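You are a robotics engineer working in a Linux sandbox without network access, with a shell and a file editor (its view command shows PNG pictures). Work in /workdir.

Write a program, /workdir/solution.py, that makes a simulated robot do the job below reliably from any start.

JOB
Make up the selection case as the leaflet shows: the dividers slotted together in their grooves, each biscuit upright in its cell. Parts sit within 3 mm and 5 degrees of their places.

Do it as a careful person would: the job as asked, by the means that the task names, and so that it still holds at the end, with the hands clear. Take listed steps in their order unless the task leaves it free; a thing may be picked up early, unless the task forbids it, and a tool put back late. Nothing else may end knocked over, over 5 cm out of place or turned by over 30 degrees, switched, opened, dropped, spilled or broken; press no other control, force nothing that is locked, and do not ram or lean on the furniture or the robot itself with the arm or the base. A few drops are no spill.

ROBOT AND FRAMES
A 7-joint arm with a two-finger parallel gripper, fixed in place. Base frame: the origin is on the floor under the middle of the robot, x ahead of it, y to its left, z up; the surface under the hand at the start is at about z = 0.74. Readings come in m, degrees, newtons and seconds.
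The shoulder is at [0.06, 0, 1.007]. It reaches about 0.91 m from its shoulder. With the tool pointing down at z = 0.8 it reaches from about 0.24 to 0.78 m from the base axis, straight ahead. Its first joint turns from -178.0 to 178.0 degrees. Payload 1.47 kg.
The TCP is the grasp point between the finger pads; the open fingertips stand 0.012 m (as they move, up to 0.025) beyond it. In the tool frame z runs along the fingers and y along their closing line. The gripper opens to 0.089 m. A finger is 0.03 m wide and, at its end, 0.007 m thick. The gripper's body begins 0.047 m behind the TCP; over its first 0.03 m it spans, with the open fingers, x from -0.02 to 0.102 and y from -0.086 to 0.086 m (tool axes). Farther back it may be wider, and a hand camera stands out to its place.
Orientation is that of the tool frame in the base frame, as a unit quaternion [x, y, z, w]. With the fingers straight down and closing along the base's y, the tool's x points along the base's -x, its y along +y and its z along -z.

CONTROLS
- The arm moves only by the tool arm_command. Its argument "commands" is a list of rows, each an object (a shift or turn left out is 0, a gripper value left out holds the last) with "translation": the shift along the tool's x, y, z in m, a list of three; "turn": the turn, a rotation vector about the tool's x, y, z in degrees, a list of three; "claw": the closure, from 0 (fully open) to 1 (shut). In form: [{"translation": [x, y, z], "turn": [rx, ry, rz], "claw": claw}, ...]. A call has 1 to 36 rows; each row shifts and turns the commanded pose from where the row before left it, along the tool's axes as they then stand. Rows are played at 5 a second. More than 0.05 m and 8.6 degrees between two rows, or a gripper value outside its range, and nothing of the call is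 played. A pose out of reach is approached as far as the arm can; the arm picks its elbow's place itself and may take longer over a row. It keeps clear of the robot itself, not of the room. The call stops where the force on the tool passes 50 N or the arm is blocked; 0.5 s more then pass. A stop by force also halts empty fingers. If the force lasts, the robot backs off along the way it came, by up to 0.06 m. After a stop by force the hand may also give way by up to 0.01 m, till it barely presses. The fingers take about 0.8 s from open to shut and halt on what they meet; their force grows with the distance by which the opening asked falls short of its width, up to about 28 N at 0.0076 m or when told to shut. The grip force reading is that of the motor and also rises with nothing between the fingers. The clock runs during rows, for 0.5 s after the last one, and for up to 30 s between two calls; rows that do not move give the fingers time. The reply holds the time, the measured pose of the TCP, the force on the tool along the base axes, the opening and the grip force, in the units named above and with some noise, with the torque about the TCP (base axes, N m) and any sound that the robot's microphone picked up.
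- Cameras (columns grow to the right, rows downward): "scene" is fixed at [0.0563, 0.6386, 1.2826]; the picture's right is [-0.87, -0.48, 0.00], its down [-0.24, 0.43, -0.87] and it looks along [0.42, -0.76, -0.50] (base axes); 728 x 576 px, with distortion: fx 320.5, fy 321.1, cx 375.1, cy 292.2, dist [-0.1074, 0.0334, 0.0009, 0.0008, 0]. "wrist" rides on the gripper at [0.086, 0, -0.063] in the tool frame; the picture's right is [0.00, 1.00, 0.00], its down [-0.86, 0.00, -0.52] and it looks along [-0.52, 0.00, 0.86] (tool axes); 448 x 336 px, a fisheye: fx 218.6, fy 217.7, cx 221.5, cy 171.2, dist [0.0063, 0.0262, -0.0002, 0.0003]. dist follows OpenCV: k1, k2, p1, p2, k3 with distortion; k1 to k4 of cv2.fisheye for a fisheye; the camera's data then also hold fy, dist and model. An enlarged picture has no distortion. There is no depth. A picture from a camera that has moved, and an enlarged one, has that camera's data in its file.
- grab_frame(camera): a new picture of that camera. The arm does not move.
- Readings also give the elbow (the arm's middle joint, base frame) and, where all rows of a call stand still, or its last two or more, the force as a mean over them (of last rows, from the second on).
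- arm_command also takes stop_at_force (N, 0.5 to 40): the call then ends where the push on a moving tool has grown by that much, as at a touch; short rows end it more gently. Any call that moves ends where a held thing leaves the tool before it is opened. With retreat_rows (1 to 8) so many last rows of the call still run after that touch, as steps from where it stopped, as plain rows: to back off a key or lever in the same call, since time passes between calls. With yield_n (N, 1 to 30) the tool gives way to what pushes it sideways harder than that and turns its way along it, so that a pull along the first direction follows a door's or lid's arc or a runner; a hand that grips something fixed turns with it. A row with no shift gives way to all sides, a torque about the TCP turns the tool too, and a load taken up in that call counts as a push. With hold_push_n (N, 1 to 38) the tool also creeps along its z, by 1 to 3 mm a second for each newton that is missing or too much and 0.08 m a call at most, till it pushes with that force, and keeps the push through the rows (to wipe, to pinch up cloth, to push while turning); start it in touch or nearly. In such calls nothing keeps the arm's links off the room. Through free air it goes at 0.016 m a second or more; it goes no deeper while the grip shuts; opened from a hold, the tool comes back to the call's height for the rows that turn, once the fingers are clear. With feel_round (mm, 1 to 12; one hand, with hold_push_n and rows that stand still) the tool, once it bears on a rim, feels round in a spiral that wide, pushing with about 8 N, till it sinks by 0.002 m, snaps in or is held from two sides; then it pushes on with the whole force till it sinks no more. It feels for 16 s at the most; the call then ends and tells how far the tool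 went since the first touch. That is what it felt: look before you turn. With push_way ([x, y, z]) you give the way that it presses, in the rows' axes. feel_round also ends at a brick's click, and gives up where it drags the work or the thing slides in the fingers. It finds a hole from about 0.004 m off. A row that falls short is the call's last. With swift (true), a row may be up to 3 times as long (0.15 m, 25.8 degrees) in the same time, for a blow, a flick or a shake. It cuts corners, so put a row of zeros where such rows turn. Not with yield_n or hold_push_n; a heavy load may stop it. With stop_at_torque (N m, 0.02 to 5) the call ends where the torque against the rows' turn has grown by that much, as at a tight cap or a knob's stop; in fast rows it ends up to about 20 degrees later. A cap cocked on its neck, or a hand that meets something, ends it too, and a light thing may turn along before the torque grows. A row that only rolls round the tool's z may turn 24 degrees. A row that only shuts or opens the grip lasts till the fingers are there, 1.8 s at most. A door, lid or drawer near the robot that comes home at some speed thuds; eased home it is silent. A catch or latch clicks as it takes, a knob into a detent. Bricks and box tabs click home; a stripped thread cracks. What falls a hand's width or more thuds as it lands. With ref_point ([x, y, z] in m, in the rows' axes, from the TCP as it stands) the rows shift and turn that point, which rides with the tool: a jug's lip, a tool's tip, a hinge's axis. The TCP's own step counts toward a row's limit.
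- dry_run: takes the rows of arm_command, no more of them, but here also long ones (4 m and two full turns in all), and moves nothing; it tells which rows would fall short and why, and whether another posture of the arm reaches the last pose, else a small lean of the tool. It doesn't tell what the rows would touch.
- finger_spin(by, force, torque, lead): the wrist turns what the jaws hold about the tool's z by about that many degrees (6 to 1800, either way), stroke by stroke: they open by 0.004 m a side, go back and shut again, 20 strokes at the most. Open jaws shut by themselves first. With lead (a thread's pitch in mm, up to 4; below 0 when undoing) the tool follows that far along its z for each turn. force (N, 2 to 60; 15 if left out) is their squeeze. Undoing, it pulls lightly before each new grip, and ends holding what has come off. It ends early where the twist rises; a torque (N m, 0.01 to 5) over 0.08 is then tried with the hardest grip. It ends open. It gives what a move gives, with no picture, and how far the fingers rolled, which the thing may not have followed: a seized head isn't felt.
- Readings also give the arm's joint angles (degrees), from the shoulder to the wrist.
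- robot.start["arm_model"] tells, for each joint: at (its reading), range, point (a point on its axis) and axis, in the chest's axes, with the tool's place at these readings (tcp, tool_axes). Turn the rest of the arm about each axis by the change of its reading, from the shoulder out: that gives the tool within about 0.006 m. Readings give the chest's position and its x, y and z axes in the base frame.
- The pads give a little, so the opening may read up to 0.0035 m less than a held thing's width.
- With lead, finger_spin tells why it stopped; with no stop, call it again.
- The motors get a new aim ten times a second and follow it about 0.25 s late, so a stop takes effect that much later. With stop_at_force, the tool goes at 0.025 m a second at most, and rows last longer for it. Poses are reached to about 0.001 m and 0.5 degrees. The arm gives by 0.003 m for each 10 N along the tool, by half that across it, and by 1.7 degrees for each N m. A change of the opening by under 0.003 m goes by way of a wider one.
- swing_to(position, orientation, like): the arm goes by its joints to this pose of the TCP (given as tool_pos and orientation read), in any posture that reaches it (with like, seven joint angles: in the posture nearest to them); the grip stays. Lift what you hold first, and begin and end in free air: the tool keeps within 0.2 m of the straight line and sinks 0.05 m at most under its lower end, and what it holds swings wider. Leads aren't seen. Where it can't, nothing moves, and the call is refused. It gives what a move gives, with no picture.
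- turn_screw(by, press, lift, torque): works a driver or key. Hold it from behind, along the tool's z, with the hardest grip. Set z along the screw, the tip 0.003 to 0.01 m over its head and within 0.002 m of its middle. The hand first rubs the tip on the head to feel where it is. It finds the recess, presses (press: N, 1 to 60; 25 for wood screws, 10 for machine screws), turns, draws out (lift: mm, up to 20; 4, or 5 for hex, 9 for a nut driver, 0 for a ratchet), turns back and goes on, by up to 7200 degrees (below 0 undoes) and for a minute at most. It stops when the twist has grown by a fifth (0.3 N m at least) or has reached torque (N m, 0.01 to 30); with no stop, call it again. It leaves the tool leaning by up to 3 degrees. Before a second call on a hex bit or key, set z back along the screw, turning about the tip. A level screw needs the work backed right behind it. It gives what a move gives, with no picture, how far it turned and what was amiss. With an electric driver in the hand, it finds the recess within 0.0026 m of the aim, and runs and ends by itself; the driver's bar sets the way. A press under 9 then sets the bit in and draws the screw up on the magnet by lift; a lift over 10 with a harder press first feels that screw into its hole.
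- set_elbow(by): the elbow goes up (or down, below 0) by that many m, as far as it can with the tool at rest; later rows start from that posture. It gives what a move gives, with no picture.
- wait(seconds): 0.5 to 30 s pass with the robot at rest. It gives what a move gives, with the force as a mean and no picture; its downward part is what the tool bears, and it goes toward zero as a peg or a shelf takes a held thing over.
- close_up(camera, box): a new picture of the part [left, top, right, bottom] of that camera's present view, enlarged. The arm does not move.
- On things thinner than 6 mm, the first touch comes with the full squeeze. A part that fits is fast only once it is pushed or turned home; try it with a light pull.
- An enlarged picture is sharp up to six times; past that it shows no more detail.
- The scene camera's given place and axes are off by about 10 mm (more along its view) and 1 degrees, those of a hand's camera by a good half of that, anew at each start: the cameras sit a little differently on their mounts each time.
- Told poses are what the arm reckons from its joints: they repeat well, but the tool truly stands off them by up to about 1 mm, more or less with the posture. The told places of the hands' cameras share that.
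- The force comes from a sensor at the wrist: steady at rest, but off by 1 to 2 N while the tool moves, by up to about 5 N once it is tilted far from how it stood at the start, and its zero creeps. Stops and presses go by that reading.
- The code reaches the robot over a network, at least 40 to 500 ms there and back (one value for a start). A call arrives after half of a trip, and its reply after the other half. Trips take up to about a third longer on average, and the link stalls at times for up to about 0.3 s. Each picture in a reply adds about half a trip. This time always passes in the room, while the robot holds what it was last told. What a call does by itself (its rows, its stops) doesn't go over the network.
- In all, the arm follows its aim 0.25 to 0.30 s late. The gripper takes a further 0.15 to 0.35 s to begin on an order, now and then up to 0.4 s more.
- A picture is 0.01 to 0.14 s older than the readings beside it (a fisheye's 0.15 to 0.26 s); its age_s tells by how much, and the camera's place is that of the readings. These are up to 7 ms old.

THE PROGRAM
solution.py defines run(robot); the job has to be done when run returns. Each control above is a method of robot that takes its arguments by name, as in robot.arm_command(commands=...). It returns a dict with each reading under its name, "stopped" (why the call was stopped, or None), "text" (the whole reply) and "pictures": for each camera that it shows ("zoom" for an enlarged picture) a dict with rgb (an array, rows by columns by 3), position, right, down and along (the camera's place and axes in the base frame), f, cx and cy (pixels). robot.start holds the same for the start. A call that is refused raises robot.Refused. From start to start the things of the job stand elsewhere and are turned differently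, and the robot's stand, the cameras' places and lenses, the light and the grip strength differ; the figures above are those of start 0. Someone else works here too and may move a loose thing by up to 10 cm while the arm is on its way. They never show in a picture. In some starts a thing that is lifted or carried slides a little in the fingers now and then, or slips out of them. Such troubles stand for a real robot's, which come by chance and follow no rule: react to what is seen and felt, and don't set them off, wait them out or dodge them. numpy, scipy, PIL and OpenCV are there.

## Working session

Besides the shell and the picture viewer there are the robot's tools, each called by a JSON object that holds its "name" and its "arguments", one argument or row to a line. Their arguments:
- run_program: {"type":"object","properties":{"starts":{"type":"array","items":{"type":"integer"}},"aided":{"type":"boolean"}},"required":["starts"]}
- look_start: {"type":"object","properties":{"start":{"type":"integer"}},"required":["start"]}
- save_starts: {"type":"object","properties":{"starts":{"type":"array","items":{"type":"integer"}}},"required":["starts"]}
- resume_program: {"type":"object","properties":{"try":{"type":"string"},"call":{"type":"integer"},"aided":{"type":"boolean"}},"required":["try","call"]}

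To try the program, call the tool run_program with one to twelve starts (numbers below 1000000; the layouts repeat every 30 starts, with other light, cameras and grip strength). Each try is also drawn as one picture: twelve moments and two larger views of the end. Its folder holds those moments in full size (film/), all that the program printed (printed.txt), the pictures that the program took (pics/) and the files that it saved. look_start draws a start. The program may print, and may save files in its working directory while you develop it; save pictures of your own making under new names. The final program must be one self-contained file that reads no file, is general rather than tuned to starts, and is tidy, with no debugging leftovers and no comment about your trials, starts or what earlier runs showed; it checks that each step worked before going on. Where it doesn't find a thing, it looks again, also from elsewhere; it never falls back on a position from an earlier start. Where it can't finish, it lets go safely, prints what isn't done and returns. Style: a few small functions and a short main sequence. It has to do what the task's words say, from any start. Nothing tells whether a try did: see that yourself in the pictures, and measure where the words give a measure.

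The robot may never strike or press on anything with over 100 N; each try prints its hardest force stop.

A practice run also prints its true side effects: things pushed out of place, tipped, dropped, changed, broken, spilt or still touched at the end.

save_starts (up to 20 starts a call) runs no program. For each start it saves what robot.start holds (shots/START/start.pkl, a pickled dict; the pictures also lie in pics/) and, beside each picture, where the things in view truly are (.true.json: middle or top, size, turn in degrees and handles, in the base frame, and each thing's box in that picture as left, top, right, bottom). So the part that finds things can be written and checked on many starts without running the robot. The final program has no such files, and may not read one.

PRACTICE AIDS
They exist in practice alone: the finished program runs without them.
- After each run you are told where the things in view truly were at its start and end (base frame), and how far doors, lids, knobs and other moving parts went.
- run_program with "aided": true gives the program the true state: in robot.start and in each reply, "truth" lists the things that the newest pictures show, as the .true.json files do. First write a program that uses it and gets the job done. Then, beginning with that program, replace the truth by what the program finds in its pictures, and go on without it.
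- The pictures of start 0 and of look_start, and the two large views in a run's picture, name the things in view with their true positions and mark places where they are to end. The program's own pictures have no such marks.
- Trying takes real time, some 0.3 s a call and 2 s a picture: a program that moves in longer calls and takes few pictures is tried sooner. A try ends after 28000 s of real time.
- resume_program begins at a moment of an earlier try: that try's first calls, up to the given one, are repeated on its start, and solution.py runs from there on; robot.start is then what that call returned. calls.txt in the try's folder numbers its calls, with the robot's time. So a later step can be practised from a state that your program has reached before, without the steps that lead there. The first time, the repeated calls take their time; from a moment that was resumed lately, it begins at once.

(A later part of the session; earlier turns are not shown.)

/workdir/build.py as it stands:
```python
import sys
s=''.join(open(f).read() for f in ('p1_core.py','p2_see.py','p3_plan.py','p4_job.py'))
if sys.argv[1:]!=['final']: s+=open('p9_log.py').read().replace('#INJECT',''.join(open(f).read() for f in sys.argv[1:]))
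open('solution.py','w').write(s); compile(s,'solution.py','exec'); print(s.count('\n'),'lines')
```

```bash
cd /workdir && cat p2_see.py
```

```text
def top_view(views, points):
    """The colours at the points, each from the nearest view that shows it, and NaN where none does."""
    distance = np.array([np.where(view.shows(points), apart(points, view.eye), np.inf) for view in views])
    rgb = np.full(points.shape, np.nan, np.float32)
    for view, own in zip(views, (distance == distance.min(0)) & np.isfinite(distance)):
        rgb[own] = view.colours(points[own])
    return rgb


# ---------------------------------------------------------------- finding and measuring things

STANDING, FALLEN = ('cream', 'black'), ('fallen cream', 'fallen black')
DIVIDERS = STANDING + FALLEN
HEMMED_BY = {'cream': 'black', 'fallen cream': 'cream', 'fallen black': 'black'}
# for each biscuit the height and the radius of its topping, and the range of hues that it shows
TOPPINGS = {'lemon': (0.026, 0.018, 40, 68), 'jam': (0.027, 0.0125, -7, 5), 'chocolate': (0.0245, 0.016, 5, 19),
            'pistachio': (0.0233, 0.019, 72, 88), 'gem': (0.0223, 0.0162, -60, -8)}
# a biscuit that lies on its side or upside down is known by the hue of its paper cup
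TUMBLED = {'tumbled lemon': 51, 'tumbled jam': 1, 'tumbled chocolate': 15, 'tumbled pistachio': 95, 'tumbled gem': -16}
# for each kind a mix of red, green and blue that is higher inside its outline than outside
TONES = {'case': (0.7, 0.0, -0.7), 'leaflet': (1.0, 0.0, -0.4), 'cream': (-1.0, 1.8, -0.35), 'black': (-1.2, 0.0, 0.7),
         'lemon': (0.2, 0.4, -0.35), 'jam': (0.15, -0.65, 0.4), 'chocolate': (-0.8, -0.6, 1.15),
         'pistachio': (-0.3, 0.8, -0.3), 'gem': (0.4, -1.0, 0.6),
         'fallen cream': (-1.0, 1.8, -0.35), 'fallen black': (-1.2, 0.0, 0.7)}
# from close by a black divider can gleam brighter than what is round it, so hue counts for more there
SHEEN = (-0.3, -0.3, 0.8)
# for the rough search: its step, how far inside and outside the outline it looks, and its step of yaw
SEARCHES = {'case': (0.004, 0.004, 0.006, 3), 'leaflet': (0.004, 0.005, 0.008, 1.5),
            **dict.fromkeys(STANDING, (0.002, 0.002, 0.008, 2)), **dict.fromkeys(FALLEN, (0.003, 0.005, 0.006, 2)),
            **dict.fromkeys(TOPPINGS, (0.0015, 0.004, 0.002, 360))}


def rectangle(length, width, yaw, counts):
    """Points along the ends and sides of a level rectangle about the origin, and their outward normals."""
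    points, normals = [], []
    for side in range(4):
        out, half, count = bearing(yaw + 90 * side), np.roll([length, width], side) / 2, counts[side % 2]
        along = (np.arange(count) - (count - 1) / 2) * 2 * (half[1] - 0.001) / count
        points.append(half[0] * out + np.outer(along, np.cross(Z, out)))
        normals.append(np.tile(out, (count, 1)))
    return np.concatenate(points), np.concatenate(normals)


def outline(kind, yaw):
    """The level edge by which a thing is known, with its foot at the origin: points and outward normals."""
    if kind in TOPPINGS:
        height, radius = TOPPINGS[kind][:2]
        normals = bearing(np.arange(0, 360, 5))
        return radius * normals + height * Z, normals
    if kind == 'leaflet':
        along = np.linspace(-LEAFLET_HALF, LEAFLET_HALF, 211)
        return np.outer(along, bearing(yaw + 90)), np.tile(-bearing(yaw), (len(along), 1))
    if kind == 'case':
        points, normals = rectangle(2 * CASE_HALF, 2 * CASE_HALF, yaw, (24, 24))
        return points + CASE_HEIGHT * Z, normals
    width, height = (DIVIDER_HEIGHT, DIVIDER_THICK) if kind in FALLEN else (DIVIDER_THICK, DIVIDER_HEIGHT)
    points, normals = rectangle(DIVIDER_LENGTH - 0.002, width, yaw, (9, 45))
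    return points + height * Z, normals


def top_of(kind):
    return outline(kind, 0)[0][0, 2] * Z


def tone(kind, rgb):
    return np.sqrt(rgb + 10) @ np.float32(TONES[kind])


def soften(step):
    return step / (1 + np.abs(step))


def match_map(windows, inner, outer):
    """For each window of a map of tones, how evenly the tone falls from its inner to its outer pixels."""
    total = squares = 0
    for a, b in zip(inner, outer):
        step = cv2.patchNaNs(soften(windows[..., a[0], a[1]] - windows[..., b[0], b[1]]))
        total, squares = total + step / len(inner), squares + step * step / len(inner)
    return total - 0.6 * np.sqrt(np.abs(squares - total ** 2))


def candidates(kind, views, middle, span):
    """The places within the span (x, y, yaw) of the middle that look most like this kind, with their scores."""
    step, inside, outside, turn = SEARCHES[kind]
    edge = outline(kind, 0)[0]
    margin = int((np.linalg.norm(edge[:, :2], axis=1).max() + outside) / step) + 1
    counts = (np.array(span[:2]) / step).astype(int) + margin
    plane = middle[:3] + grid(*(step * np.arange(-count, count + 1) for count in counts), edge[:1, 2])[:, :, 0]
    tones = cv2.GaussianBlur(tone(kind, top_view(views, plane)), (3, 3), 0)
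    windows = np.lib.stride_tricks.sliding_window_view(tones, (2 * margin + 1,) * 2)
    plane = plane[margin:-margin, margin:-margin]
    best, best_yaw = np.zeros((2, *plane.shape[:2]))
    for yaw in middle[3] + turn * np.arange(-(span[2] // turn), span[2] // turn + 1):
        points, normals = (part[::3, :2] / step for part in outline(kind, yaw))
        score = match_map(windows, *(np.rint(points + gap * normals).astype(int) + margin for gap in (-inside, outside)))
        best_yaw[score > best] = yaw
        best = np.maximum(best, score)
    while best.max() > 0.1:
        peak = np.unravel_index(best.argmax(), best.shape)
        place = np.r_[plane[peak][:2], middle[2], best_yaw[peak]]
        yield Thing(kind, place, best[peak])
        best[(np.abs(relative(plane, place)) < [0.025 if kind in TOPPINGS else 0.15, 0.025]).all(-1)] = 0


def contrast(kind, view, points, gaps):
    """How much more like this kind the view looks a gap inside of the points than a gap outside."""
    step = np.sqrt(view.colours(points - gaps) + 10) - np.sqrt(view.colours(points + gaps) + 10)
    return soften(step @ TONES[kind] + (step @ SHEEN + 0.6 * np.abs(step[..., 1]) if 'black' in kind else 0))


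def refine(kind, place, views, freedom, edges=None, reach=14):
    """Moves the place (along, across, round: as far as each is free) to where its outline, or the edges that face
    the given ways, fit best."""
    moves = np.r_[np.c_[sides(place[3]), [0, 0]], [[0, 0, 0, 500]]]
    rough = [(0.001, 0.0007, reach)] if kind in DIVIDERS else [(0.002, 0.002, 4), (0.0012, 0.0007, 3)]
    for gap, step, count in rough + [(0.0008, 0.0002, 3)]:
        steps, scores = step * np.arange(-count, count + 1), []
        changes = grid(*(steps if free else [0] for free in freedom)).reshape(-1, 3) @ moves
        turns = Rotation.from_euler('z', -changes[:, 3:], degrees=True).as_matrix()
        for view in views:
            points, normals = outline(kind, place[3])
            if kind == 'case':  # the foot of a wall that faces the camera shows too
                facing = ((view.eye - place[:3] - points) * normals).sum(1) > 0
                points, normals = np.r_[points, points[facing] * [1, 1, 0]], np.r_[normals, normals[facing]]
            used = view.shows(place[:3] + points) & (edges is None or np.inner(normals, edges).max(1) > 0.5)
            moved = points[used] @ turns + (place + changes)[:, None, :3]
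            scores.append(contrast(kind, view, moved, gap * normals[used] @ turns))
        scores = np.concatenate(scores, 1)
        if scores.shape[1] < 5:
            return Thing(kind, place, 0.0)
        best = scores.mean(1).argmax()
        place = place + changes[best]
    return Thing(kind, place, scores[best].mean() - 0.6 * scores[best].std())


def measure(kind, guess, views):
    """The case or a biscuit within a few millimetres of the guess."""
    return refine(kind, guess, views, (1, 1, kind == 'case'))


def toward(place, eye):
    """The level unit vectors along and across the place that point to the eye's side of it."""
    return sides(place[3]) * np.sign(relative(eye, place))[:, None]


def slide_to_end(kind, place, width, view):
    """A divider, moved lengthwise till its nearer end is at the edge where the strip stops standing out."""
    along, across = toward(place, view.eye)
    spans = np.arange(0.04, 0.135, 0.001)
    line = place[:3] + top_of(kind) + np.outer(spans, along)
    ridge = np.array([[contrast(kind, view, line + side * width / 2, side * gap) for gap in (0.0007, 0.0012, 0.002)]
                      for side in (across, -across)]).max(1).mean(0)
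    fit = np.cumsum(ridge - 0.45 * np.median(ridge[:30])) + 5 * contrast(kind, view, line, 0.0015 * along)
    return refine(kind, shifted(place, (spans[fit.argmax()] - DIVIDER_LENGTH / 2) * along), [view], (1, 0, 0), [along])


def measure_standing(kind, guess, view):
    """A divider on its edge, from above. Shadows can pass for a black one, so it has to show more clearly."""
    across = sides(guess[3])[1]
    flanks = refine(kind, guess, [view], (0, 1, 1), [across, -across])
    end = slide_to_end(kind, flanks.place, DIVIDER_THICK, view)
    return end._replace(score=min(1.5 * end.score, flanks.score) - 0.1 * (kind == 'black'))


def face_marks(place, view):
    """How much more the left half of a fallen divider's face looks notched than its right, and how streaky it is."""
    steps = np.arange(-160, 161) * 0.0005
    points = place[:3] + DIVIDER_THICK * Z + grid(steps, np.linspace(0.009, -0.009, 7)) @ sides(place[3])
    face = np.sqrt(view.colours(points) + 10)
    halves = np.array([face[:, :3], face[:, 4:]]).mean(2)
    cuts = ((halves[:, 8:-8] - halves[:, :-16]) * (halves[:, 8:-8] - halves[:, 16:])).sum(-1)
    left, right = sum(np.sqrt(cuts[:, np.abs(steps[8:-8] - notch) < 0.005].max(1, initial=0))
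                      for notch in (-PITCH / 2, PITCH / 2))
    return left - right, np.median(np.abs(np.diff(face[..., 1], 2)).max(1))


def measure_fallen(kind, guess, view):
    """A divider on its face, with the edge that belongs on top to the left of its yaw. Its width tells its height."""
    across = sides(guess[3])[1]
    guess = refine(kind, guess, [view], (0, 1, 1), [across, -across]).place
    left, right = (refine(kind, guess, [view], (0, 1, 1), [edge], reach=6) for edge in (across, -across))
    place, width = (left.place + right.place) / 2, DIVIDER_HEIGHT + (left.place - right.place)[:3] @ across
    ray = view.eye - place[:3] - top_of(kind)
    rise = np.clip(ray[2] * (1 - DIVIDER_HEIGHT / width), TABLE - place[2], TABLE + 0.035 - place[2])
    end = slide_to_end(kind, shifted(place, rise * (Z + ray @ across / ray[2] * across)), DIVIDER_HEIGHT, view)
    notched, streaky = face_marks(end.place, view)
    score = min(1.5 * end.score, min(left.score, right.score) + 0.18, 0.13 * abs(notched), 0.7 - 0.6 * streaky) - 0.1
    return Thing(kind, end.place + [0, 0, 0, 180 * ((notched > 0) != (kind == 'fallen cream'))], score)


def locate(kind, guess, view):
    """The thing near the guess in a close view, taken to stand at the guess's height."""
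    rough = candidates(kind, [view], guess, (0.03, 0.03, 0) if kind in TOPPINGS else (0.008, 0.016, 6))
    starts = [thing.place for thing in itertools.islice(rough, 1)]
    if kind in TOPPINGS:
        return measure(kind, starts[0], [view]) if starts else Thing(kind, guess, 0.0)
    measure_divider = measure_fallen if kind in FALLEN else measure_standing
    return max((measure_divider(kind, start, view) for start in [guess, *starts]), key=lambda thing: thing.score)


def sight(kind, guess, view):
    """The thing near the guess in a view from above; a biscuit may stand low or up on something."""
    if kind not in TOPPINGS:
        return locate(kind, guess, view)
    found = [locate(kind, np.r_[guess[:2], foot, 0], view) for foot in (guess[2], TABLE + 0.015, TABLE + CASE_HEIGHT)]
    return max((thing for thing in found if has_topping(kind, thing.place, [view])),
               key=lambda thing: thing.score, default=Thing(kind, guess, 0.0))


def triangulate(thing, above, aside):
    """A thing that was sighted from above, at the height where the line of sight of a second view meets that one."""
    kind, place, _ = thing
    far = -toward(place, aside.eye)[1]
    if kind in STANDING:
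        other = refine(kind, shifted(place, 0.003 * far), [aside], (0, 1, 1), [far])
    else:
        other = locate(kind, place, aside)
    rays = np.array([above.eye - place[:3], aside.eye - other.place[:3]]) - top_of(kind)
    first, second = rays / rays[:, 2:]
    way = far if kind in STANDING else first - second
    rise = np.clip((other.place - place)[:3] @ way / ((first - second) @ way), TABLE - place[2], 0.035)
    thing = locate(kind, shifted(place, rise * (Z if kind in STANDING else first)), above)
    return thing._replace(score=min(thing.score, other.score + 0.08 * (kind in TOPPINGS)))


def chroma(rgb):
    """Colours as complex numbers: the size is the saturation and the angle the hue, which glare leaves alone."""
    rgb = np.nan_to_num(rgb)
    return rgb @ np.exp(2j * np.pi * np.arange(3) / 3) / (rgb.max(-1) + 1)


def has_topping(kind, place, views):
    height, radius, low, high = TOPPINGS[kind]
    disc = np.multiply.outer(np.linspace(0.2, 0.6, 4) * radius, bearing(np.arange(0, 360, 20)))
    colour = chroma(top_view(views, place[:3] + disc + height * Z)).mean()
    return low < np.angle(colour, deg=True) < high and abs(colour) > 0.06


def flank_fits(thing, view):
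    """Whether a black divider is dark from the side, unlike a shadow, and a lemon round has dough under its top."""
    kind, place, _ = thing
    if kind == 'black':
        face = grid(np.linspace(-0.08, 0.08, 33), [0.002], [0.012, 0.016, 0.02]) @ [*toward(place, view.eye), Z]
        return np.median(view.colours(place[:3] + face)[..., 1]) < 0.42 * np.median(view.rgb[..., 1])
    x, y, _ = view.eye - place[:3]
    front = 0.019 * bearing(np.degrees(np.arctan2(y, x)) + np.arange(-30, 31, 3))
    band = place[:3] + front + np.multiply.outer(np.arange(0.015, 0.025, 0.0005), [Z])
    return kind != 'lemon' or np.angle(chroma(view.colours(band)).mean(1), deg=True).min() < 45


def cups(kind, views, middle, span):
    """Patches of the colour and size of a tumbled biscuit's paper cup. The yaw is that of its axis if it lies level."""
    plane = middle[:3] + grid(*(np.arange(-half, half, 0.001) for half in span[:2]), [0.025])[:, :, 0]
    colour = chroma(cv2.blur(top_view(views, plane), (3, 3))) / np.exp(1j * np.radians(TUMBLED[kind]))
    alike = (np.abs(np.angle(colour, deg=True)) < 7) & (np.abs(colour) > 0.11)
    labels, count = ndimage.label(ndimage.binary_opening(ndimage.binary_closing(alike), iterations=4))
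    for label in range(count):
        points = plane[labels == label + 1, :2]
        variances, directions = np.linalg.eigh(np.cov(points.T))
        if 0.0035 ** 2 < variances[0] and 0.007 ** 2 < variances[1] < 0.015 ** 2:
            yaw = np.degrees(np.arctan2(*directions[::-1, 0])) if variances[1] > 1.4 * variances[0] else 0
            yield Thing(kind, np.r_[points.mean(0), middle[2], yaw], 0.2)


def search(kind, views):
    """Places on the table for this kind, the likeliest first. Dividers may lie high, so each view is searched alone."""
    if kind in DIVIDERS:
        found = [candidates(kind, [view], np.r_[BENCH_MIDDLE[0], view.eye[1], RACK_FLOOR, 0], (0.3, 0.15, 90))
                 for view in views]
    else:
        found = [(cups if kind in TUMBLED else candidates)(kind, views, shifted(BENCH_MIDDLE, 0.002 * Z), BENCH_SPAN)]
    return sorted((thing for things in found for thing in itertools.islice(things, 40)), key=lambda thing: -thing.score)


def coincide(thing, place):
    """Whether the thing is roughly at this place."""
    if thing.kind not in DIVIDERS:
        return apart(thing.place, place) < 0.02
    return (np.abs(relative(thing.place, place)) < [0.07, 0.017]).all() and abs(wrap(thing.place[3] - place[3], 180)) < 7


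def grain_yaw(case, views):
    """The case's yaw, turned so that it runs with the grain of its floor, as its labelled wall does."""
    steps = np.linspace(-0.06, 0.06, 61)
    floor = case[:3] + 0.006 * Z + grid(steps, steps) @ sides(case[3])
    nearest = min(views, key=lambda view: apart(view.eye, case))
    shade = np.log(nearest.colours(floor)[..., 1] + 10)
    stripes = [shade.mean(axis) for axis in (0, 1)]
    ripple = [np.abs(ndimage.gaussian_filter1d(line, 2, order=2))[5:-5].mean() for line in stripes]
    return case[3] + 90 * np.argmax(ripple)


def rim_sightings(view, case, reach):
    """Points of the case's rim (along, across), the pixels where that edge shows, and its normals there."""
    points, normals = outline('case', case[3])
    points += case[:3]
    steps, step = np.linspace(-reach, reach, 41, retstep=True)
    rgb = view.colours(points[:, None] + steps[:, None] * normals[:, None])
    fall = ndimage.gaussian_filter1d(rgb[..., 2] - rgb[..., 0], max(1, 0.0006 / step), order=1, mode='nearest') / step
    clear = view.shows(points) & (fall.max(1) > 3000) & (((view.eye - points) * normals).sum(1) < 0)
    points, normals, found = points[clear], normals[clear], steps[fall.argmax(1)][clear]
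    along = view.pixels(points + 0.001 * np.cross(Z, normals)) - view.pixels(points)
    across = along[:, ::-1] * [1, -1] / np.linalg.norm(along, axis=1, keepdims=True)
    return relative(points, case), view.pixels(points + found[:, None] * normals), across


def calibrate(views, case):
    """How the camera sits on its mount and where the case is, from the case's rim in several views."""
    def errors(state, sightings):
        middle = np.r_[state[:2], TABLE + CASE_HEIGHT]
        for view, (rim, pixels, across) in zip(views, sightings):
            view.remount(state[3:])
            yield ((view.pixels(middle + rim @ sides(state[2])) - pixels) * across).sum(1)

    state = np.r_[case[[0, 1, 3]], np.zeros(6)]
    for reach in (0.02, 0.008, 0.004, 0.003):
        sightings = [rim_sightings(view, np.r_[state[:2], TABLE, state[2]], reach) for view in views]
        state = least_squares(lambda trial: np.concatenate([*errors(trial, sightings), 30 * trial[3:]]), state,
                              loss='soft_l1', f_scale=0.3, x_scale='jac').x
    return state[3:], np.r_[state[:2], TABLE, state[2]]
```

```bash
cd /workdir && cat p3_plan.py; cat p9_log.py inj_div.py inj_bis.py inj_drop.py; cat rep.py
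```

```text
# ---------------------------------------------------------------- reach and clearance

def slack(poses):
    """How much farther than these poses the arm could stretch."""
    fingers = axes(poses)[..., 2]
    wrist = poses[..., :3] - 0.2468 * fingers - SHOULDER
    along = (wrist * fingers).sum(-1)
    return 0.6488 - np.hypot(along, np.linalg.norm(np.cross(wrist, fingers), axis=-1) - 0.076)


def hand_balls(opening, with_divider):
    """Balls (x, y, z, radius) in the tool frame that cover the fingers, the hand, the camera and the wrist."""
    tip, pad = fingertip(opening), opening / 2
    balls = [(0.012, pad + 0.003, tip - 0.004, 0.004), (-0.012, pad + 0.003, tip - 0.004, 0.004),
             (0.009, pad + 0.006, tip - 0.018, 0.007), (-0.009, pad + 0.006, tip - 0.018, 0.007),
             (0, pad + 0.003, tip - 0.004, 0.004), (0, pad + 0.005, tip - 0.04, 0.016), (0, pad + 0.02, -0.035, 0.016),
             (0, 0.048 + opening / 4, -0.06, 0.018), (0, 0.02, -0.085, 0.04), (0, 0, -0.14, 0.046), (0, 0, -0.2, 0.05),
             (0, 0, -0.27, 0.065), (0.088, 0.005, -0.068, 0.025), (0.06, 0, -0.11, 0.025)]
    balls += [(x, 0, 0.02, 0.012) for x in (-0.085, -0.045, 0.045, 0.085) if with_divider]
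    return np.r_[balls, np.multiply(balls, [1, -1, 1, 1])]


def outside(*excesses):
    """The distance to a convex body from how far points are beyond each of its faces; below 0 inside it."""
    return np.linalg.norm(np.maximum(excesses, 0), axis=0) + np.minimum(np.max(excesses, axis=0), 0)


def backed(poses, distance):
    """The poses drawn back along the fingers."""
    return shifted(poses, -distance * axes(poses)[..., 2])


def reaching(point, beyond, headings, leans, rolls=(0,)):
    """The hand poses that have the point this far beyond the TCP."""
    return backed(grid(*point[:3, None], wrap(np.array(headings)), leans, rolls).reshape(-1, 6), beyond)


def hover(poses):
    return shifted(poses, 0.045 * Z)


def viewpoints(pose, kind):
    """Two poses over a grasp: one shows a thing of this kind from above, the other from farther aside."""
    along, across = sides(pose[3])
    if kind in DIVIDERS:
        return shifted(pose, 0.085 * Z), shifted(pose, 0.06 * Z - 0.055 * np.sign(across @ pose[:3]) * across)
    return shifted(pose, 0.06 * Z - 0.07 * along), hover(pose)


def scoops(place):
    """The hand poses that have one finger under the top edge of a divider that lies on the case's rim."""
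    middle = np.r_[place[:2], TABLE + CASE_HEIGHT + DIVIDER_THICK / 2]
    return np.r_[reaching(middle, 0.016, [place[3]], [0], [-45]), reaching(middle, 0.016, [place[3] + 180], [0], [45])]


def waypoints(corners, step):
    """Poses along straight lines through the corners, at most a row's length and turn apart."""
    way = [corners[0]]
    for corner in corners[1:]:
        change = corner - way[-1]
        count = int(np.ceil(max(np.linalg.norm(change[:3]) / step, np.linalg.norm(change[3:]) / 7)))
        way += list(np.linspace(way[-1], corner, count + 1)[1:])
    return np.array(way)


# ---------------------------------------------------------------- the robot and its table

class Arm:
    """The robot's moves and pictures."""

    def __init__(self, robot):
        self.robot, self.reading, self.asked = robot, robot.start, OPEN
        self.mount, self.tint, self.taken_from, self.stuck = np.zeros(6), np.ones(3), None, False

    @property
    def pose(self):
        turn = Rotation.from_quat(self.reading['orientation']) * Rotation.from_matrix(FINGERS_DOWN)
        heading, roll, pitch = turn.as_euler('ZXY', degrees=True)
        return np.r_[self.reading['tool_pos'], heading, -pitch, roll]

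    @property
    def opening(self):
        return self.reading['gripper_width']

    @property
    def holding(self):
        return self.opening > self.asked + 0.0015

    @property
    def strained(self):
        """Whether the arm has fallen short, its elbow has wandered far round or its wrist has bent over."""
        _, _, upper_arm, _, forearm, wrist, _ = self.reading['joint angles']
        return self.stuck or abs(upper_arm) > 45 or abs(forearm) > 90 or wrist < 0

    def unwind(self):
        """Swings to the pose of rest, with the elbow up and the wrist free to turn both ways."""
        self.stuck = False
        with contextlib.suppress(self.robot.Refused):
            self.reading = self.robot.swing_to(position=REST[:3].tolist(), like=EASY_JOINTS,
                                               orientation=Rotation.from_matrix(axes(REST)).as_quat().tolist())

    def play(self, rows, **options):
        """Plays the rows; tells whether a touch ended them."""
        for first in range(0, len(rows), 36):
            self.reading = self.robot.arm_command(commands=rows[first:first + 36], **options)
            stopped = self.reading['stopped']
            if stopped and 'as was asked' in stopped:
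                return True
            if stopped:
                self.reading = self.robot.wait(seconds=1)  # the fingers' reading counts only once they are at rest
                raise Trouble(stopped)
        return False

    def move(self, *corners, step=0.035, **options):
        """Goes along straight lines through the corners; tells whether a touch ended that."""
        way = waypoints([self.pose, *corners], step)
        rows = [{'translation': (axes(a).T @ (b - a)[:3]).tolist(),
                 'turn': Rotation.from_matrix(axes(a).T @ axes(b)).as_rotvec(degrees=True).tolist()}
                for a, b in zip(way, way[1:])]
        touched = self.play(rows + [{}, {}], **options)
        if not touched and np.linalg.norm(self.pose[:3] - way[-1, :3]) > 0.008:
            self.stuck = True
            raise Trouble('the arm fell short of its aim')
        return touched

    def settle(self, pose):
        """Goes to the pose and takes up most of what it is then off by."""
        self.move(pose, step=0.02)
        error = self.pose - pose
        if np.abs(error[:3]).max() > 0.0006 or np.abs(error[3:]).max() > 0.2:
            self.move(pose + error / 2)

    def lower(self, pose, force=3):
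        """Sinks gently to the pose or to a touch; tells how far above the pose it ended."""
        self.move(pose, step=0.003, stop_at_force=force)
        return self.pose[2] - pose[2]

    def grip(self, opening):
        if opening != self.asked:
            self.asked = opening
            self.play([{'claw': 1 - opening / OPEN}])

    def look(self):
        picture = self.robot.grab_frame(camera='wrist')['pictures']['wrist']
        return View(picture, self.pose, self.opening, self.mount, self.tint)


class Bench:
    """What is known of the table, and the choice of poses and ways that keep clear of what stands on it."""

    def __init__(self, arm):
        self.arm, self.case, self.leaflet = arm, None, None
        self.views, self.loose, self.done = [], [], []

    def goal(self, part):
        offset = PITCH * np.array([part.along, part.across]) @ sides(self.case[3])
        return np.r_[self.case[:2] + offset[:2], part.foot, self.case[3] + part.turn]

    def over_case(self, place, margin=0):
        return np.abs(relative(place, self.case)).max() < CASE_HALF + margin

    def biscuits(self):
        return [thing.place for thing in self.loose if thing.kind in TOPPINGS and thing.score > 0.3]

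    def look_from(self, pose):
        """A picture from this pose, or from as near to it as the arm's reach and the leaflet allow."""
        poses = pose - np.outer(np.arange(0, 0.2, 0.005), np.eye(6)[0])
        self.travel(poses[np.argmax((slack(poses) > 0.005) & (self.clearance(poses, self.arm.opening) > 0.005))])
        return self.arm.look()

    def ease_arm(self):
        """Takes a strained arm up into free air and unwinds it."""
        if self.arm.strained:
            with contextlib.suppress(Trouble):
                self.travel(np.r_[REST[:3], self.arm.pose[3:]])
            self.arm.unwind()

    def scan(self, shift):
        """Pictures the whole table from above, and finds the case and the leaflet."""
        self.views = []
        for y in np.linspace(-0.27, 0.39, 4)[::-1 if self.arm.pose[1] > 0.06 else 1]:
            self.views.append(self.look_from(np.array([0.6 - abs(shift), y + shift, 1.02, 90, 15, 0])))
        self.find_furniture()
        self.ease_arm()

    def find_furniture(self):
        found = [next(candidates(kind, self.views, BENCH_MIDDLE, (*BENCH_SPAN[:2], turn)), None)
                 for kind, turn in (('case', 45), ('leaflet', 24))]
        if not all(thing and thing.score > 0.25 for thing in found):
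            raise Trouble('the case or the leaflet is not to be seen')
        case = measure('case', found[0].place, self.views).place
        case[3] = grain_yaw(case, self.views) if self.case is None else self.case[3] + wrap(case[3] - self.case[3], 90)
        self.case, self.leaflet = case, found[1].place

    def case_views(self):
        """Pictures of the whole case from two opposite sides."""
        headings = (90, -90) if self.arm.pose[3] > 0 else (-90, 90)
        return [self.look_from(np.r_[self.case[:2], 0.9, heading, 0, 0]) for heading in headings]

    def track_case(self, views):
        """Measures the case afresh in close views; tells whether it is still where it was."""
        seen = measure('case', self.case, views)
        steady = apart(seen.place, self.case) < 0.003
        if seen.score >= SEEN:
            self.case = seen.place
        return seen.score >= SEEN and steady

    def tune_camera(self, shift):
        """Learns the camera's colour cast from the grey table, and its true place on the hand from the case."""
        self.scan(shift)
        rgb = np.concatenate([view.picture['rgb'][20:200, 60:330].reshape(-1, 3) for view in self.views]) + 1.0
        self.arm.tint = np.median(rgb / rgb[:, 1:2], axis=0)
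        views = [View(view.picture, view.pose, view.opening, np.zeros(6), self.arm.tint)
                 for view in self.views + self.case_views()]
        mount, self.case = calibrate(views, self.case)
        if not all(self.track_case([view]) for view in views[-2:]):
            raise Trouble('the views of the case disagree')
        self.arm.mount, self.views, self.case = mount, views[:-2], None
        self.find_furniture()
        self.list_loose([*STANDING, *TOPPINGS])

    def survey(self, shift=0.0):
        """Looks afresh for all the parts that are still wanted, however they stand or lie."""
        self.scan(shift)
        wanted = {part.kind for part in PARTS if part not in self.done}
        self.list_loose([kind for kind in (*DIVIDERS, *TOPPINGS, *TUMBLED) if kind.split()[-1] in wanted])

    def list_loose(self, kinds):
        self.loose = []
        for kind in kinds:
            for thing in itertools.islice(filter(self.plausible, search(kind, self.views)), 4):
                self.loose.append(thing)

    def is_fixture(self, thing):
        """Whether the thing may be a wall of the case, or a part that is already in its place."""
        fixtures = self.done + [Part('black', *wall) for wall in CASE_WALLS]
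        alike = STANDING if thing.kind in DIVIDERS else TOPPINGS if thing.kind in TUMBLED else [thing.kind]
        return any(coincide(thing, self.goal(part)) for part in fixtures if part.kind in alike)

    def plausible(self, thing):
        """Rules out the leaflet's prints, what is built into the case, and what is listed already."""
        kind, place, score = thing
        back, side = relative(place, self.leaflet)
        if back > -0.02 and abs(side) < LEAFLET_HALF + 0.02:
            return False
        if self.is_fixture(thing) and not (kind in FALLEN and score > 0.42):
            return False
        if kind not in DIVIDERS:
            return kind in TUMBLED or has_topping(kind, place, self.views)
        return not any(coincide(thing, other.place) for other in self.loose if other.kind == kind or other.score > score)

    def take_guess(self, kind):
        """The likeliest loose thing of this kind, struck off the list: one on the case first, a hemmed-in one last."""
        def urgency(thing):
            on_case = self.over_case(thing.place, 0.07 * (kind in STANDING))
            neighbours = [other.place for other in self.loose if other.kind == HEMMED_BY.get(thing.kind)]
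            hemmed_in = any(apart(neighbour, thing.place) < 0.055 for neighbour in neighbours[:2])
            return thing.score + (thing.score > 0.32) * (0.3 + 0.3 * on_case - 0.3 * hemmed_in)

        best = max((thing for thing in self.loose if thing.kind.endswith(kind)), key=urgency, default=None)
        self.loose = [thing for thing in self.loose if thing is not best]
        return best

    def free_spot(self, place, grasp):
        """A plain piece of table or tray, within easy reach, to which a far or tumbled biscuit can be brought."""
        right = min(other[1] for other in self.biscuits() + [place])
        plane = grid(np.arange(0.45, 0.78, 0.003), np.arange(right - 0.03, place[1] + 0.15, 0.003), [TABLE])[:, :, 0]
        shade = np.log(np.nan_to_num(top_view(self.views, plane))[..., 2] + 10)
        rough = ndimage.maximum_filter(ndimage.gaussian_gradient_magnitude(shade, 1), 21, mode='constant', cval=1)
        spots, rough = plane[::2, ::2].reshape(-1, 3), rough[::2, ::2].ravel()
        poses = shifted(np.tile(grasp, (len(spots), 1)), spots - place[:3])
        cost = self.effort(poses, 0.054, place) + 1000 * rough + 100 * np.abs(apart(spots, SHOULDER) - 0.6)
        return np.r_[spots[cost.argmin()], 0]

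    def corner(self, kind):
        """A level rest for a dropped divider: across the case's nearest corner, where a finger gets under its edge."""
        rests = [Part(kind, *1.11 * sides(turn)[1, :2], turn, TABLE + CASE_HEIGHT) for turn in range(45, 360, 90)]
        return min(rests, key=lambda rest: apart(self.goal(rest), SHOULDER))

    def clearance(self, poses, opening, target=None):
        """The hand's room in each pose: from the leaflet and, near a target, from the low things round that."""
        if self.leaflet is None:
            return np.ones(len(poses))
        balls = hand_balls(opening, opening < 0.025)
        points = poses[:, None, :3] + balls[:, :3] @ axes(poses).swapaxes(1, 2)
        height = points[..., 2] - TABLE
        back, side = np.moveaxis(relative(points, self.leaflet), -1, 0)
        cos, sin, _ = bearing(LEAFLET_SLANT)
        gaps = [outside(height * sin - back * cos, np.abs(side) - LEAFLET_HALF, height - LEAFLET_HEIGHT) - 0.006]
        if target is not None:
            gaps.append(height + 0.004)
            gaps += [outside(apart(points, other) - BISCUIT_RADIUS, points[..., 2] - other[2] - BISCUIT_HEIGHT)
                     for other in self.biscuits() if apart(other, target) > 0.025]
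            if not self.over_case(target):
                gaps.append(outside(np.abs(relative(points, self.case)).max(-1) - CASE_HALF, height - CASE_HEIGHT))
        return (np.min(gaps, axis=0) - balls[:, 3]).min(1)

    def effort(self, poses, opening, target):
        """How awkward it is to work on the target in each pose; FORBIDDEN or more where it can't be done."""
        stages = (poses, hover(poses))
        room = np.min([self.clearance(stage, opening, target) for stage in stages], axis=0)
        reach = np.min([slack(stage) for stage in stages], axis=0)
        x, y, _, heading, lean, roll = poses.T
        twist = np.abs(heading - np.degrees(np.arctan2(y, x - SHOULDER[0])))
        turning = np.abs(np.abs(heading) - 90) + np.abs(heading - self.arm.pose[3])
        barred = (self.clearance(poses, opening) < -0.004) | (reach < 0.006) | (twist > 140)
        return np.abs(lean) + 5 * np.abs(roll) + 0.02 * turning + 4000 * np.maximum(0.008 - room, 0) + FORBIDDEN * barred

    def choose(self, poses, opening, target, extra=0):
        effort = self.effort(poses, opening, target)
        if effort.min() >= FORBIDDEN:
            raise OutOfReach('the hand cannot get there')
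        return poses[(effort + extra).argmin()]

    def travel(self, goal):
        """Takes the shortest way, over the things on the table, that leaves the leaflet alone."""
        def cost(corners):
            way = waypoints(corners, 0.015)
            cramped = np.maximum(0.02 - self.clearance(way, self.arm.opening), 0)
            strained = 5 * np.maximum(0.003 - slack(way), 0) + np.maximum(0.22 - apart(way, SHOULDER), 0)
            return apart(way[1:], way[:-1]).sum() + 2000 * ((cramped + strained) ** 2).sum()

        first, last = (shifted(pose, max(TRAVEL_HEIGHT - pose[2], 0) * Z) for pose in (self.arm.pose, goal))
        detours = [0 * Z] + [length * bearing(angle) for length in (0.05, 0.12, 0.22) for angle in (180, 215)]
        ways = ([first, shifted(first, a), shifted(last, b), last] for a in detours for b in detours)
        self.arm.move(*min(ways, key=cost), goal)


# ================= development only =================
import pickle as _pk, traceback as _tb, time as _time
np.set_printoptions(suppress=True, linewidth=220, precision=4)
_N={'selection case':'case','cream divider':'cream','black divider':'black','lemon round':'lemon','jam drop':'jam','chocolate cup':'chocolate','pistachio macaron':'pistachio','iced gem':'gem'}
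_f=open('trace.txt','w'); _G={'truth':[],'log':[],'t':0,'tag':''}; _print=print
def _w(*a): _print('%6.1f'%_G['t'],*a,file=_f,flush=True)
def print(*a): _w('PRINT',*a)
def _true(kind,p):
    T=[t for t in _G['truth'] if _N.get(t['name'])==kind.split()[-1]]
    return min(T,key=lambda t:np.hypot(*(np.array(t['centre'][:2])-p[:2]))) if T else None
def _err(th):
    t=_true(th.kind,th.place); s='%s %s s%.2f'%(th.kind,th.place,th.score)
    if t: s+=' err %s dyaw %.1f tilt %s'%(((th.place[:3]-np.r_[t['centre'][:2],t['foot_top_z'][0]])*1e3).round(1),wrap(th.place[3]-t['yaw'],180)*(th.kind not in TOPPINGS),t['tilt'])
    return s
def _hook(owner,name,before=None,after=None):
    get=(lambda:owner[name]) if isinstance(owner,dict) else (lambda:getattr(owner,name))
    try: fn=get()
    except (KeyError,AttributeError): return
    def g(*a,**k):
        if before: before(*a,**k)
        old=_G['tag']; _G['tag']=old+'/'+name
        try: r=fn(*a,**k)
        finally: _G['tag']=old
        if after: after(r,*a,**k)
        return r
    owner.__setitem__(name,g) if isinstance(owner,dict) else setattr(owner,name,g)
class _Robot:
    def __init__(s,r): s.r=r; s.start=r.start; s.Refused=r.Refused
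    def __getattr__(s,n):
        def g(**k):
            r=getattr(s.r,n)(**k); _G['t']=r.get('time_s',_G['t'])
            if r.get('truth') and n=='grab_frame': _G['truth']=r['truth']
            if 'short' in r['text']: _w('SHORT',r['text'][:300],r['joint angles'])
            if 'thud' in r['text'] or 'click' in r['text']: _w('SOUND',r['text'][-120:])
            if r.get('stopped') and 'as was asked' not in r['stopped']: _w('STOP',r['stopped'][:80],r['tool_pos'],r['gripper_width'])
            return r
        return g
def _looked(v,arm):
    _G['log'].append(dict(v.picture,rgb=cv2.imencode('.png',v.picture['rgb'])[1],tag=_G['tag'],part=tuple(_G.get('part',())),pose=v.pose,width=v.opening,mount=arm.mount,tint=arm.tint,truth=_G['truth'],time=_G['t'],joints=arm.reading['joint angles']))
_g=globals()
_hook(Arm,'look',after=_looked)
_hook(Bench,'__init__',after=lambda r,b,a:_G.update(bench=b,arm=a))
_hook(Arm,'lower',after=lambda r,a,p,**k:_w('   lower',((a.pose-p)[:3]*1e3).round(1),a.reading['ft_force']))
_hook(Bench,'scan',before=lambda *a:_w('scan'))
_hook(Bench,'list_loose',after=lambda r,b,*a:_w('loose',' '.join('%s(%.2f,%.2f)%.2f'%(t.kind[:3]+t.kind[4:7]*(' ' in t.kind),*t.place[:2],t.score) for t in b.loose)))
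_hook(Bench,'free_spot',after=lambda r,*a:_w('  spot',r))
_hook(_g,'calibrate',after=lambda r,*a:_w('cal',r))
_hook(_g,'measure',after=lambda r,*a,**k:'sight' in _G['tag'] or 'triang' in _G['tag'] or _w('  measure',len(_G['log'])-1,_G['tag'].split('/')[-1],_err(r)))
_hook(_g,'sight',after=lambda r,*a,**k:_w('  sight',len(_G['log'])-1,_err(r)))
_hook(_g,'triangulate',after=lambda r,*a,**k:_w('  tri',len(_G['log'])-1,_err(r)))
_hook(Arm,'unwind',before=lambda a:_w('UNWIND',a.pose.round(2),a.reading['joint angles']),after=lambda r,a:a.strained and _w('PRINT REFUSED SWING'))
_hook(_g,'stand_in',after=lambda r,a,p:_w('   stood',((a.pose-p)[:3]*1e3).round(1)))
_hook(_g,'install',before=lambda a,b,p:(_G.update(part=p),_w('INSTALL',tuple(p))))
_hook(_g,'pick',after=lambda r,a,*x,**k:_w('  picked',r,a.opening,a.reading['grasp_force']))
_hook(_g,'sits_at',after=lambda r,t,g,tol:apart(t.place,g)<0.03 and _w('  SITS',r,t.kind,(np.r_[relative(t.place,g),t.place[2]-g[2]]*1e3).round(1),'s%.2f'%t.score))
_hook(_g,'approach',after=lambda r,*a:r and r.kind in FALLEN and _w('  top_to_left',r.place,round(r.score,2),{k:v for k,v in (_true(r.kind,r.place) or {}).items() if k in('tilt','foot_top_z')}))
for _n in ('set_down','look_over','drag_clear','rescue'): _hook(_g,_n,before=lambda *a,_n=_n,**k:_w('  '+_n.upper()))
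#INJECT
_run=run
def run(robot):
    try:
        _run(_Robot(robot)); _G['arm'].look(); b=_G['bench']; C=_true('case',b.case)
        if C:
            b.case=np.r_[C['centre'][:2],TABLE,b.case[3]+wrap(C['yaw']-b.case[3],180)]; o=[]
            for p in PARTS:
                g=b.goal(p); t=_true(p.kind,g); o.append((np.linalg.norm(np.r_[t['centre'][:2],t['foot_top_z'][0]]-g[:3])*1e3,t['tilt']) if t else (999,0))
            _w('END',np.array(o)[:,0].round(1),'tilt',np.array(o)[:,1].max(),'cpu',round(_time.process_time()))
    except Exception: _w('CRASH',_tb.format_exc())
    finally: _pk.dump(_G['log'],open('log.pkl','wb'))
_DROP=STANDING; _SEED=0; del PARTS[4:]
_DROP=TOPPINGS; _SEED=1
_hook(_g,"approach",after=lambda r,*a:r and r.kind in TUMBLED and _w("  top_to_left CUP",_err(r)))
_rng=None; _play=Arm.play; _G['drop']=None; _G['dropped']=set()
def _after_grip(r,arm,opening):
    global _rng
    _rng=_rng or np.random.default_rng(int(arm.robot.start['pictures']['wrist']['rgb'].sum())+_SEED)
    p=_G.get('part')
    if _G['tag'].endswith('/pick') and arm.holding and p not in _G['dropped'] and p.kind in _DROP:
        _G['dropped'].add(p); _G['drop']=int(_rng.integers(2,14))
_hook(Arm,'grip',after=_after_grip)
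def _play2(arm,rows,**o):
    k=_G['drop']
    if k is None: return _play(arm,rows,**o)
    if k>=len(rows)-2 and _G['tag'].endswith('/pick'):
        _G['drop']=k-(len(rows)-2); return _play(arm,rows,**o)
    k=min(k,len(rows)-1); _G['drop']=None; rows=[dict(r) for r in rows[:k+3]]; rows[k]['claw']=1-(arm.opening+0.007)/OPEN
    _play(arm,rows+[{},{}]); _play(arm,[{'claw':1-arm.asked/OPEN}]); arm.look()
    t=_true(_G['part'].kind,arm.pose); _w('DROPPED',k,t and (t['centre'],t['yaw'],t['tilt'],t['foot_top_z']))
    raise Trouble('injected drop')
Arm.play=_play2
import sys,glob,re
for f in sorted(glob.glob(f'runs/{sys.argv[1]}*/trace.txt'),key=lambda f:int(re.search(r'start(\d+)',f)[1])):
    T=open(f).read().split('\n'); print(f.split('/')[1],'scans',sum(l.endswith(' scan') for l in T),'picks',sum(' picked' in l for l in T),'miss',sum(' sight' in l and 'fallen' not in l and float(re.search(r' s(-?[\d.]+)',l[14:])[1])<0.18 for l in T))
    for i,l in enumerate(T):
        if re.search('PRINT (?!The sel)|SHORT|SOUND|END|SITS False|top_to_left',l): print('  ',l[:170])
        if 'CRASH' in l: print('\n'.join(T[-6:]))
```

```bash
cd /workdir && python3 build.py inj_div.py inj_drop.py
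```

```text
1183 lines
```

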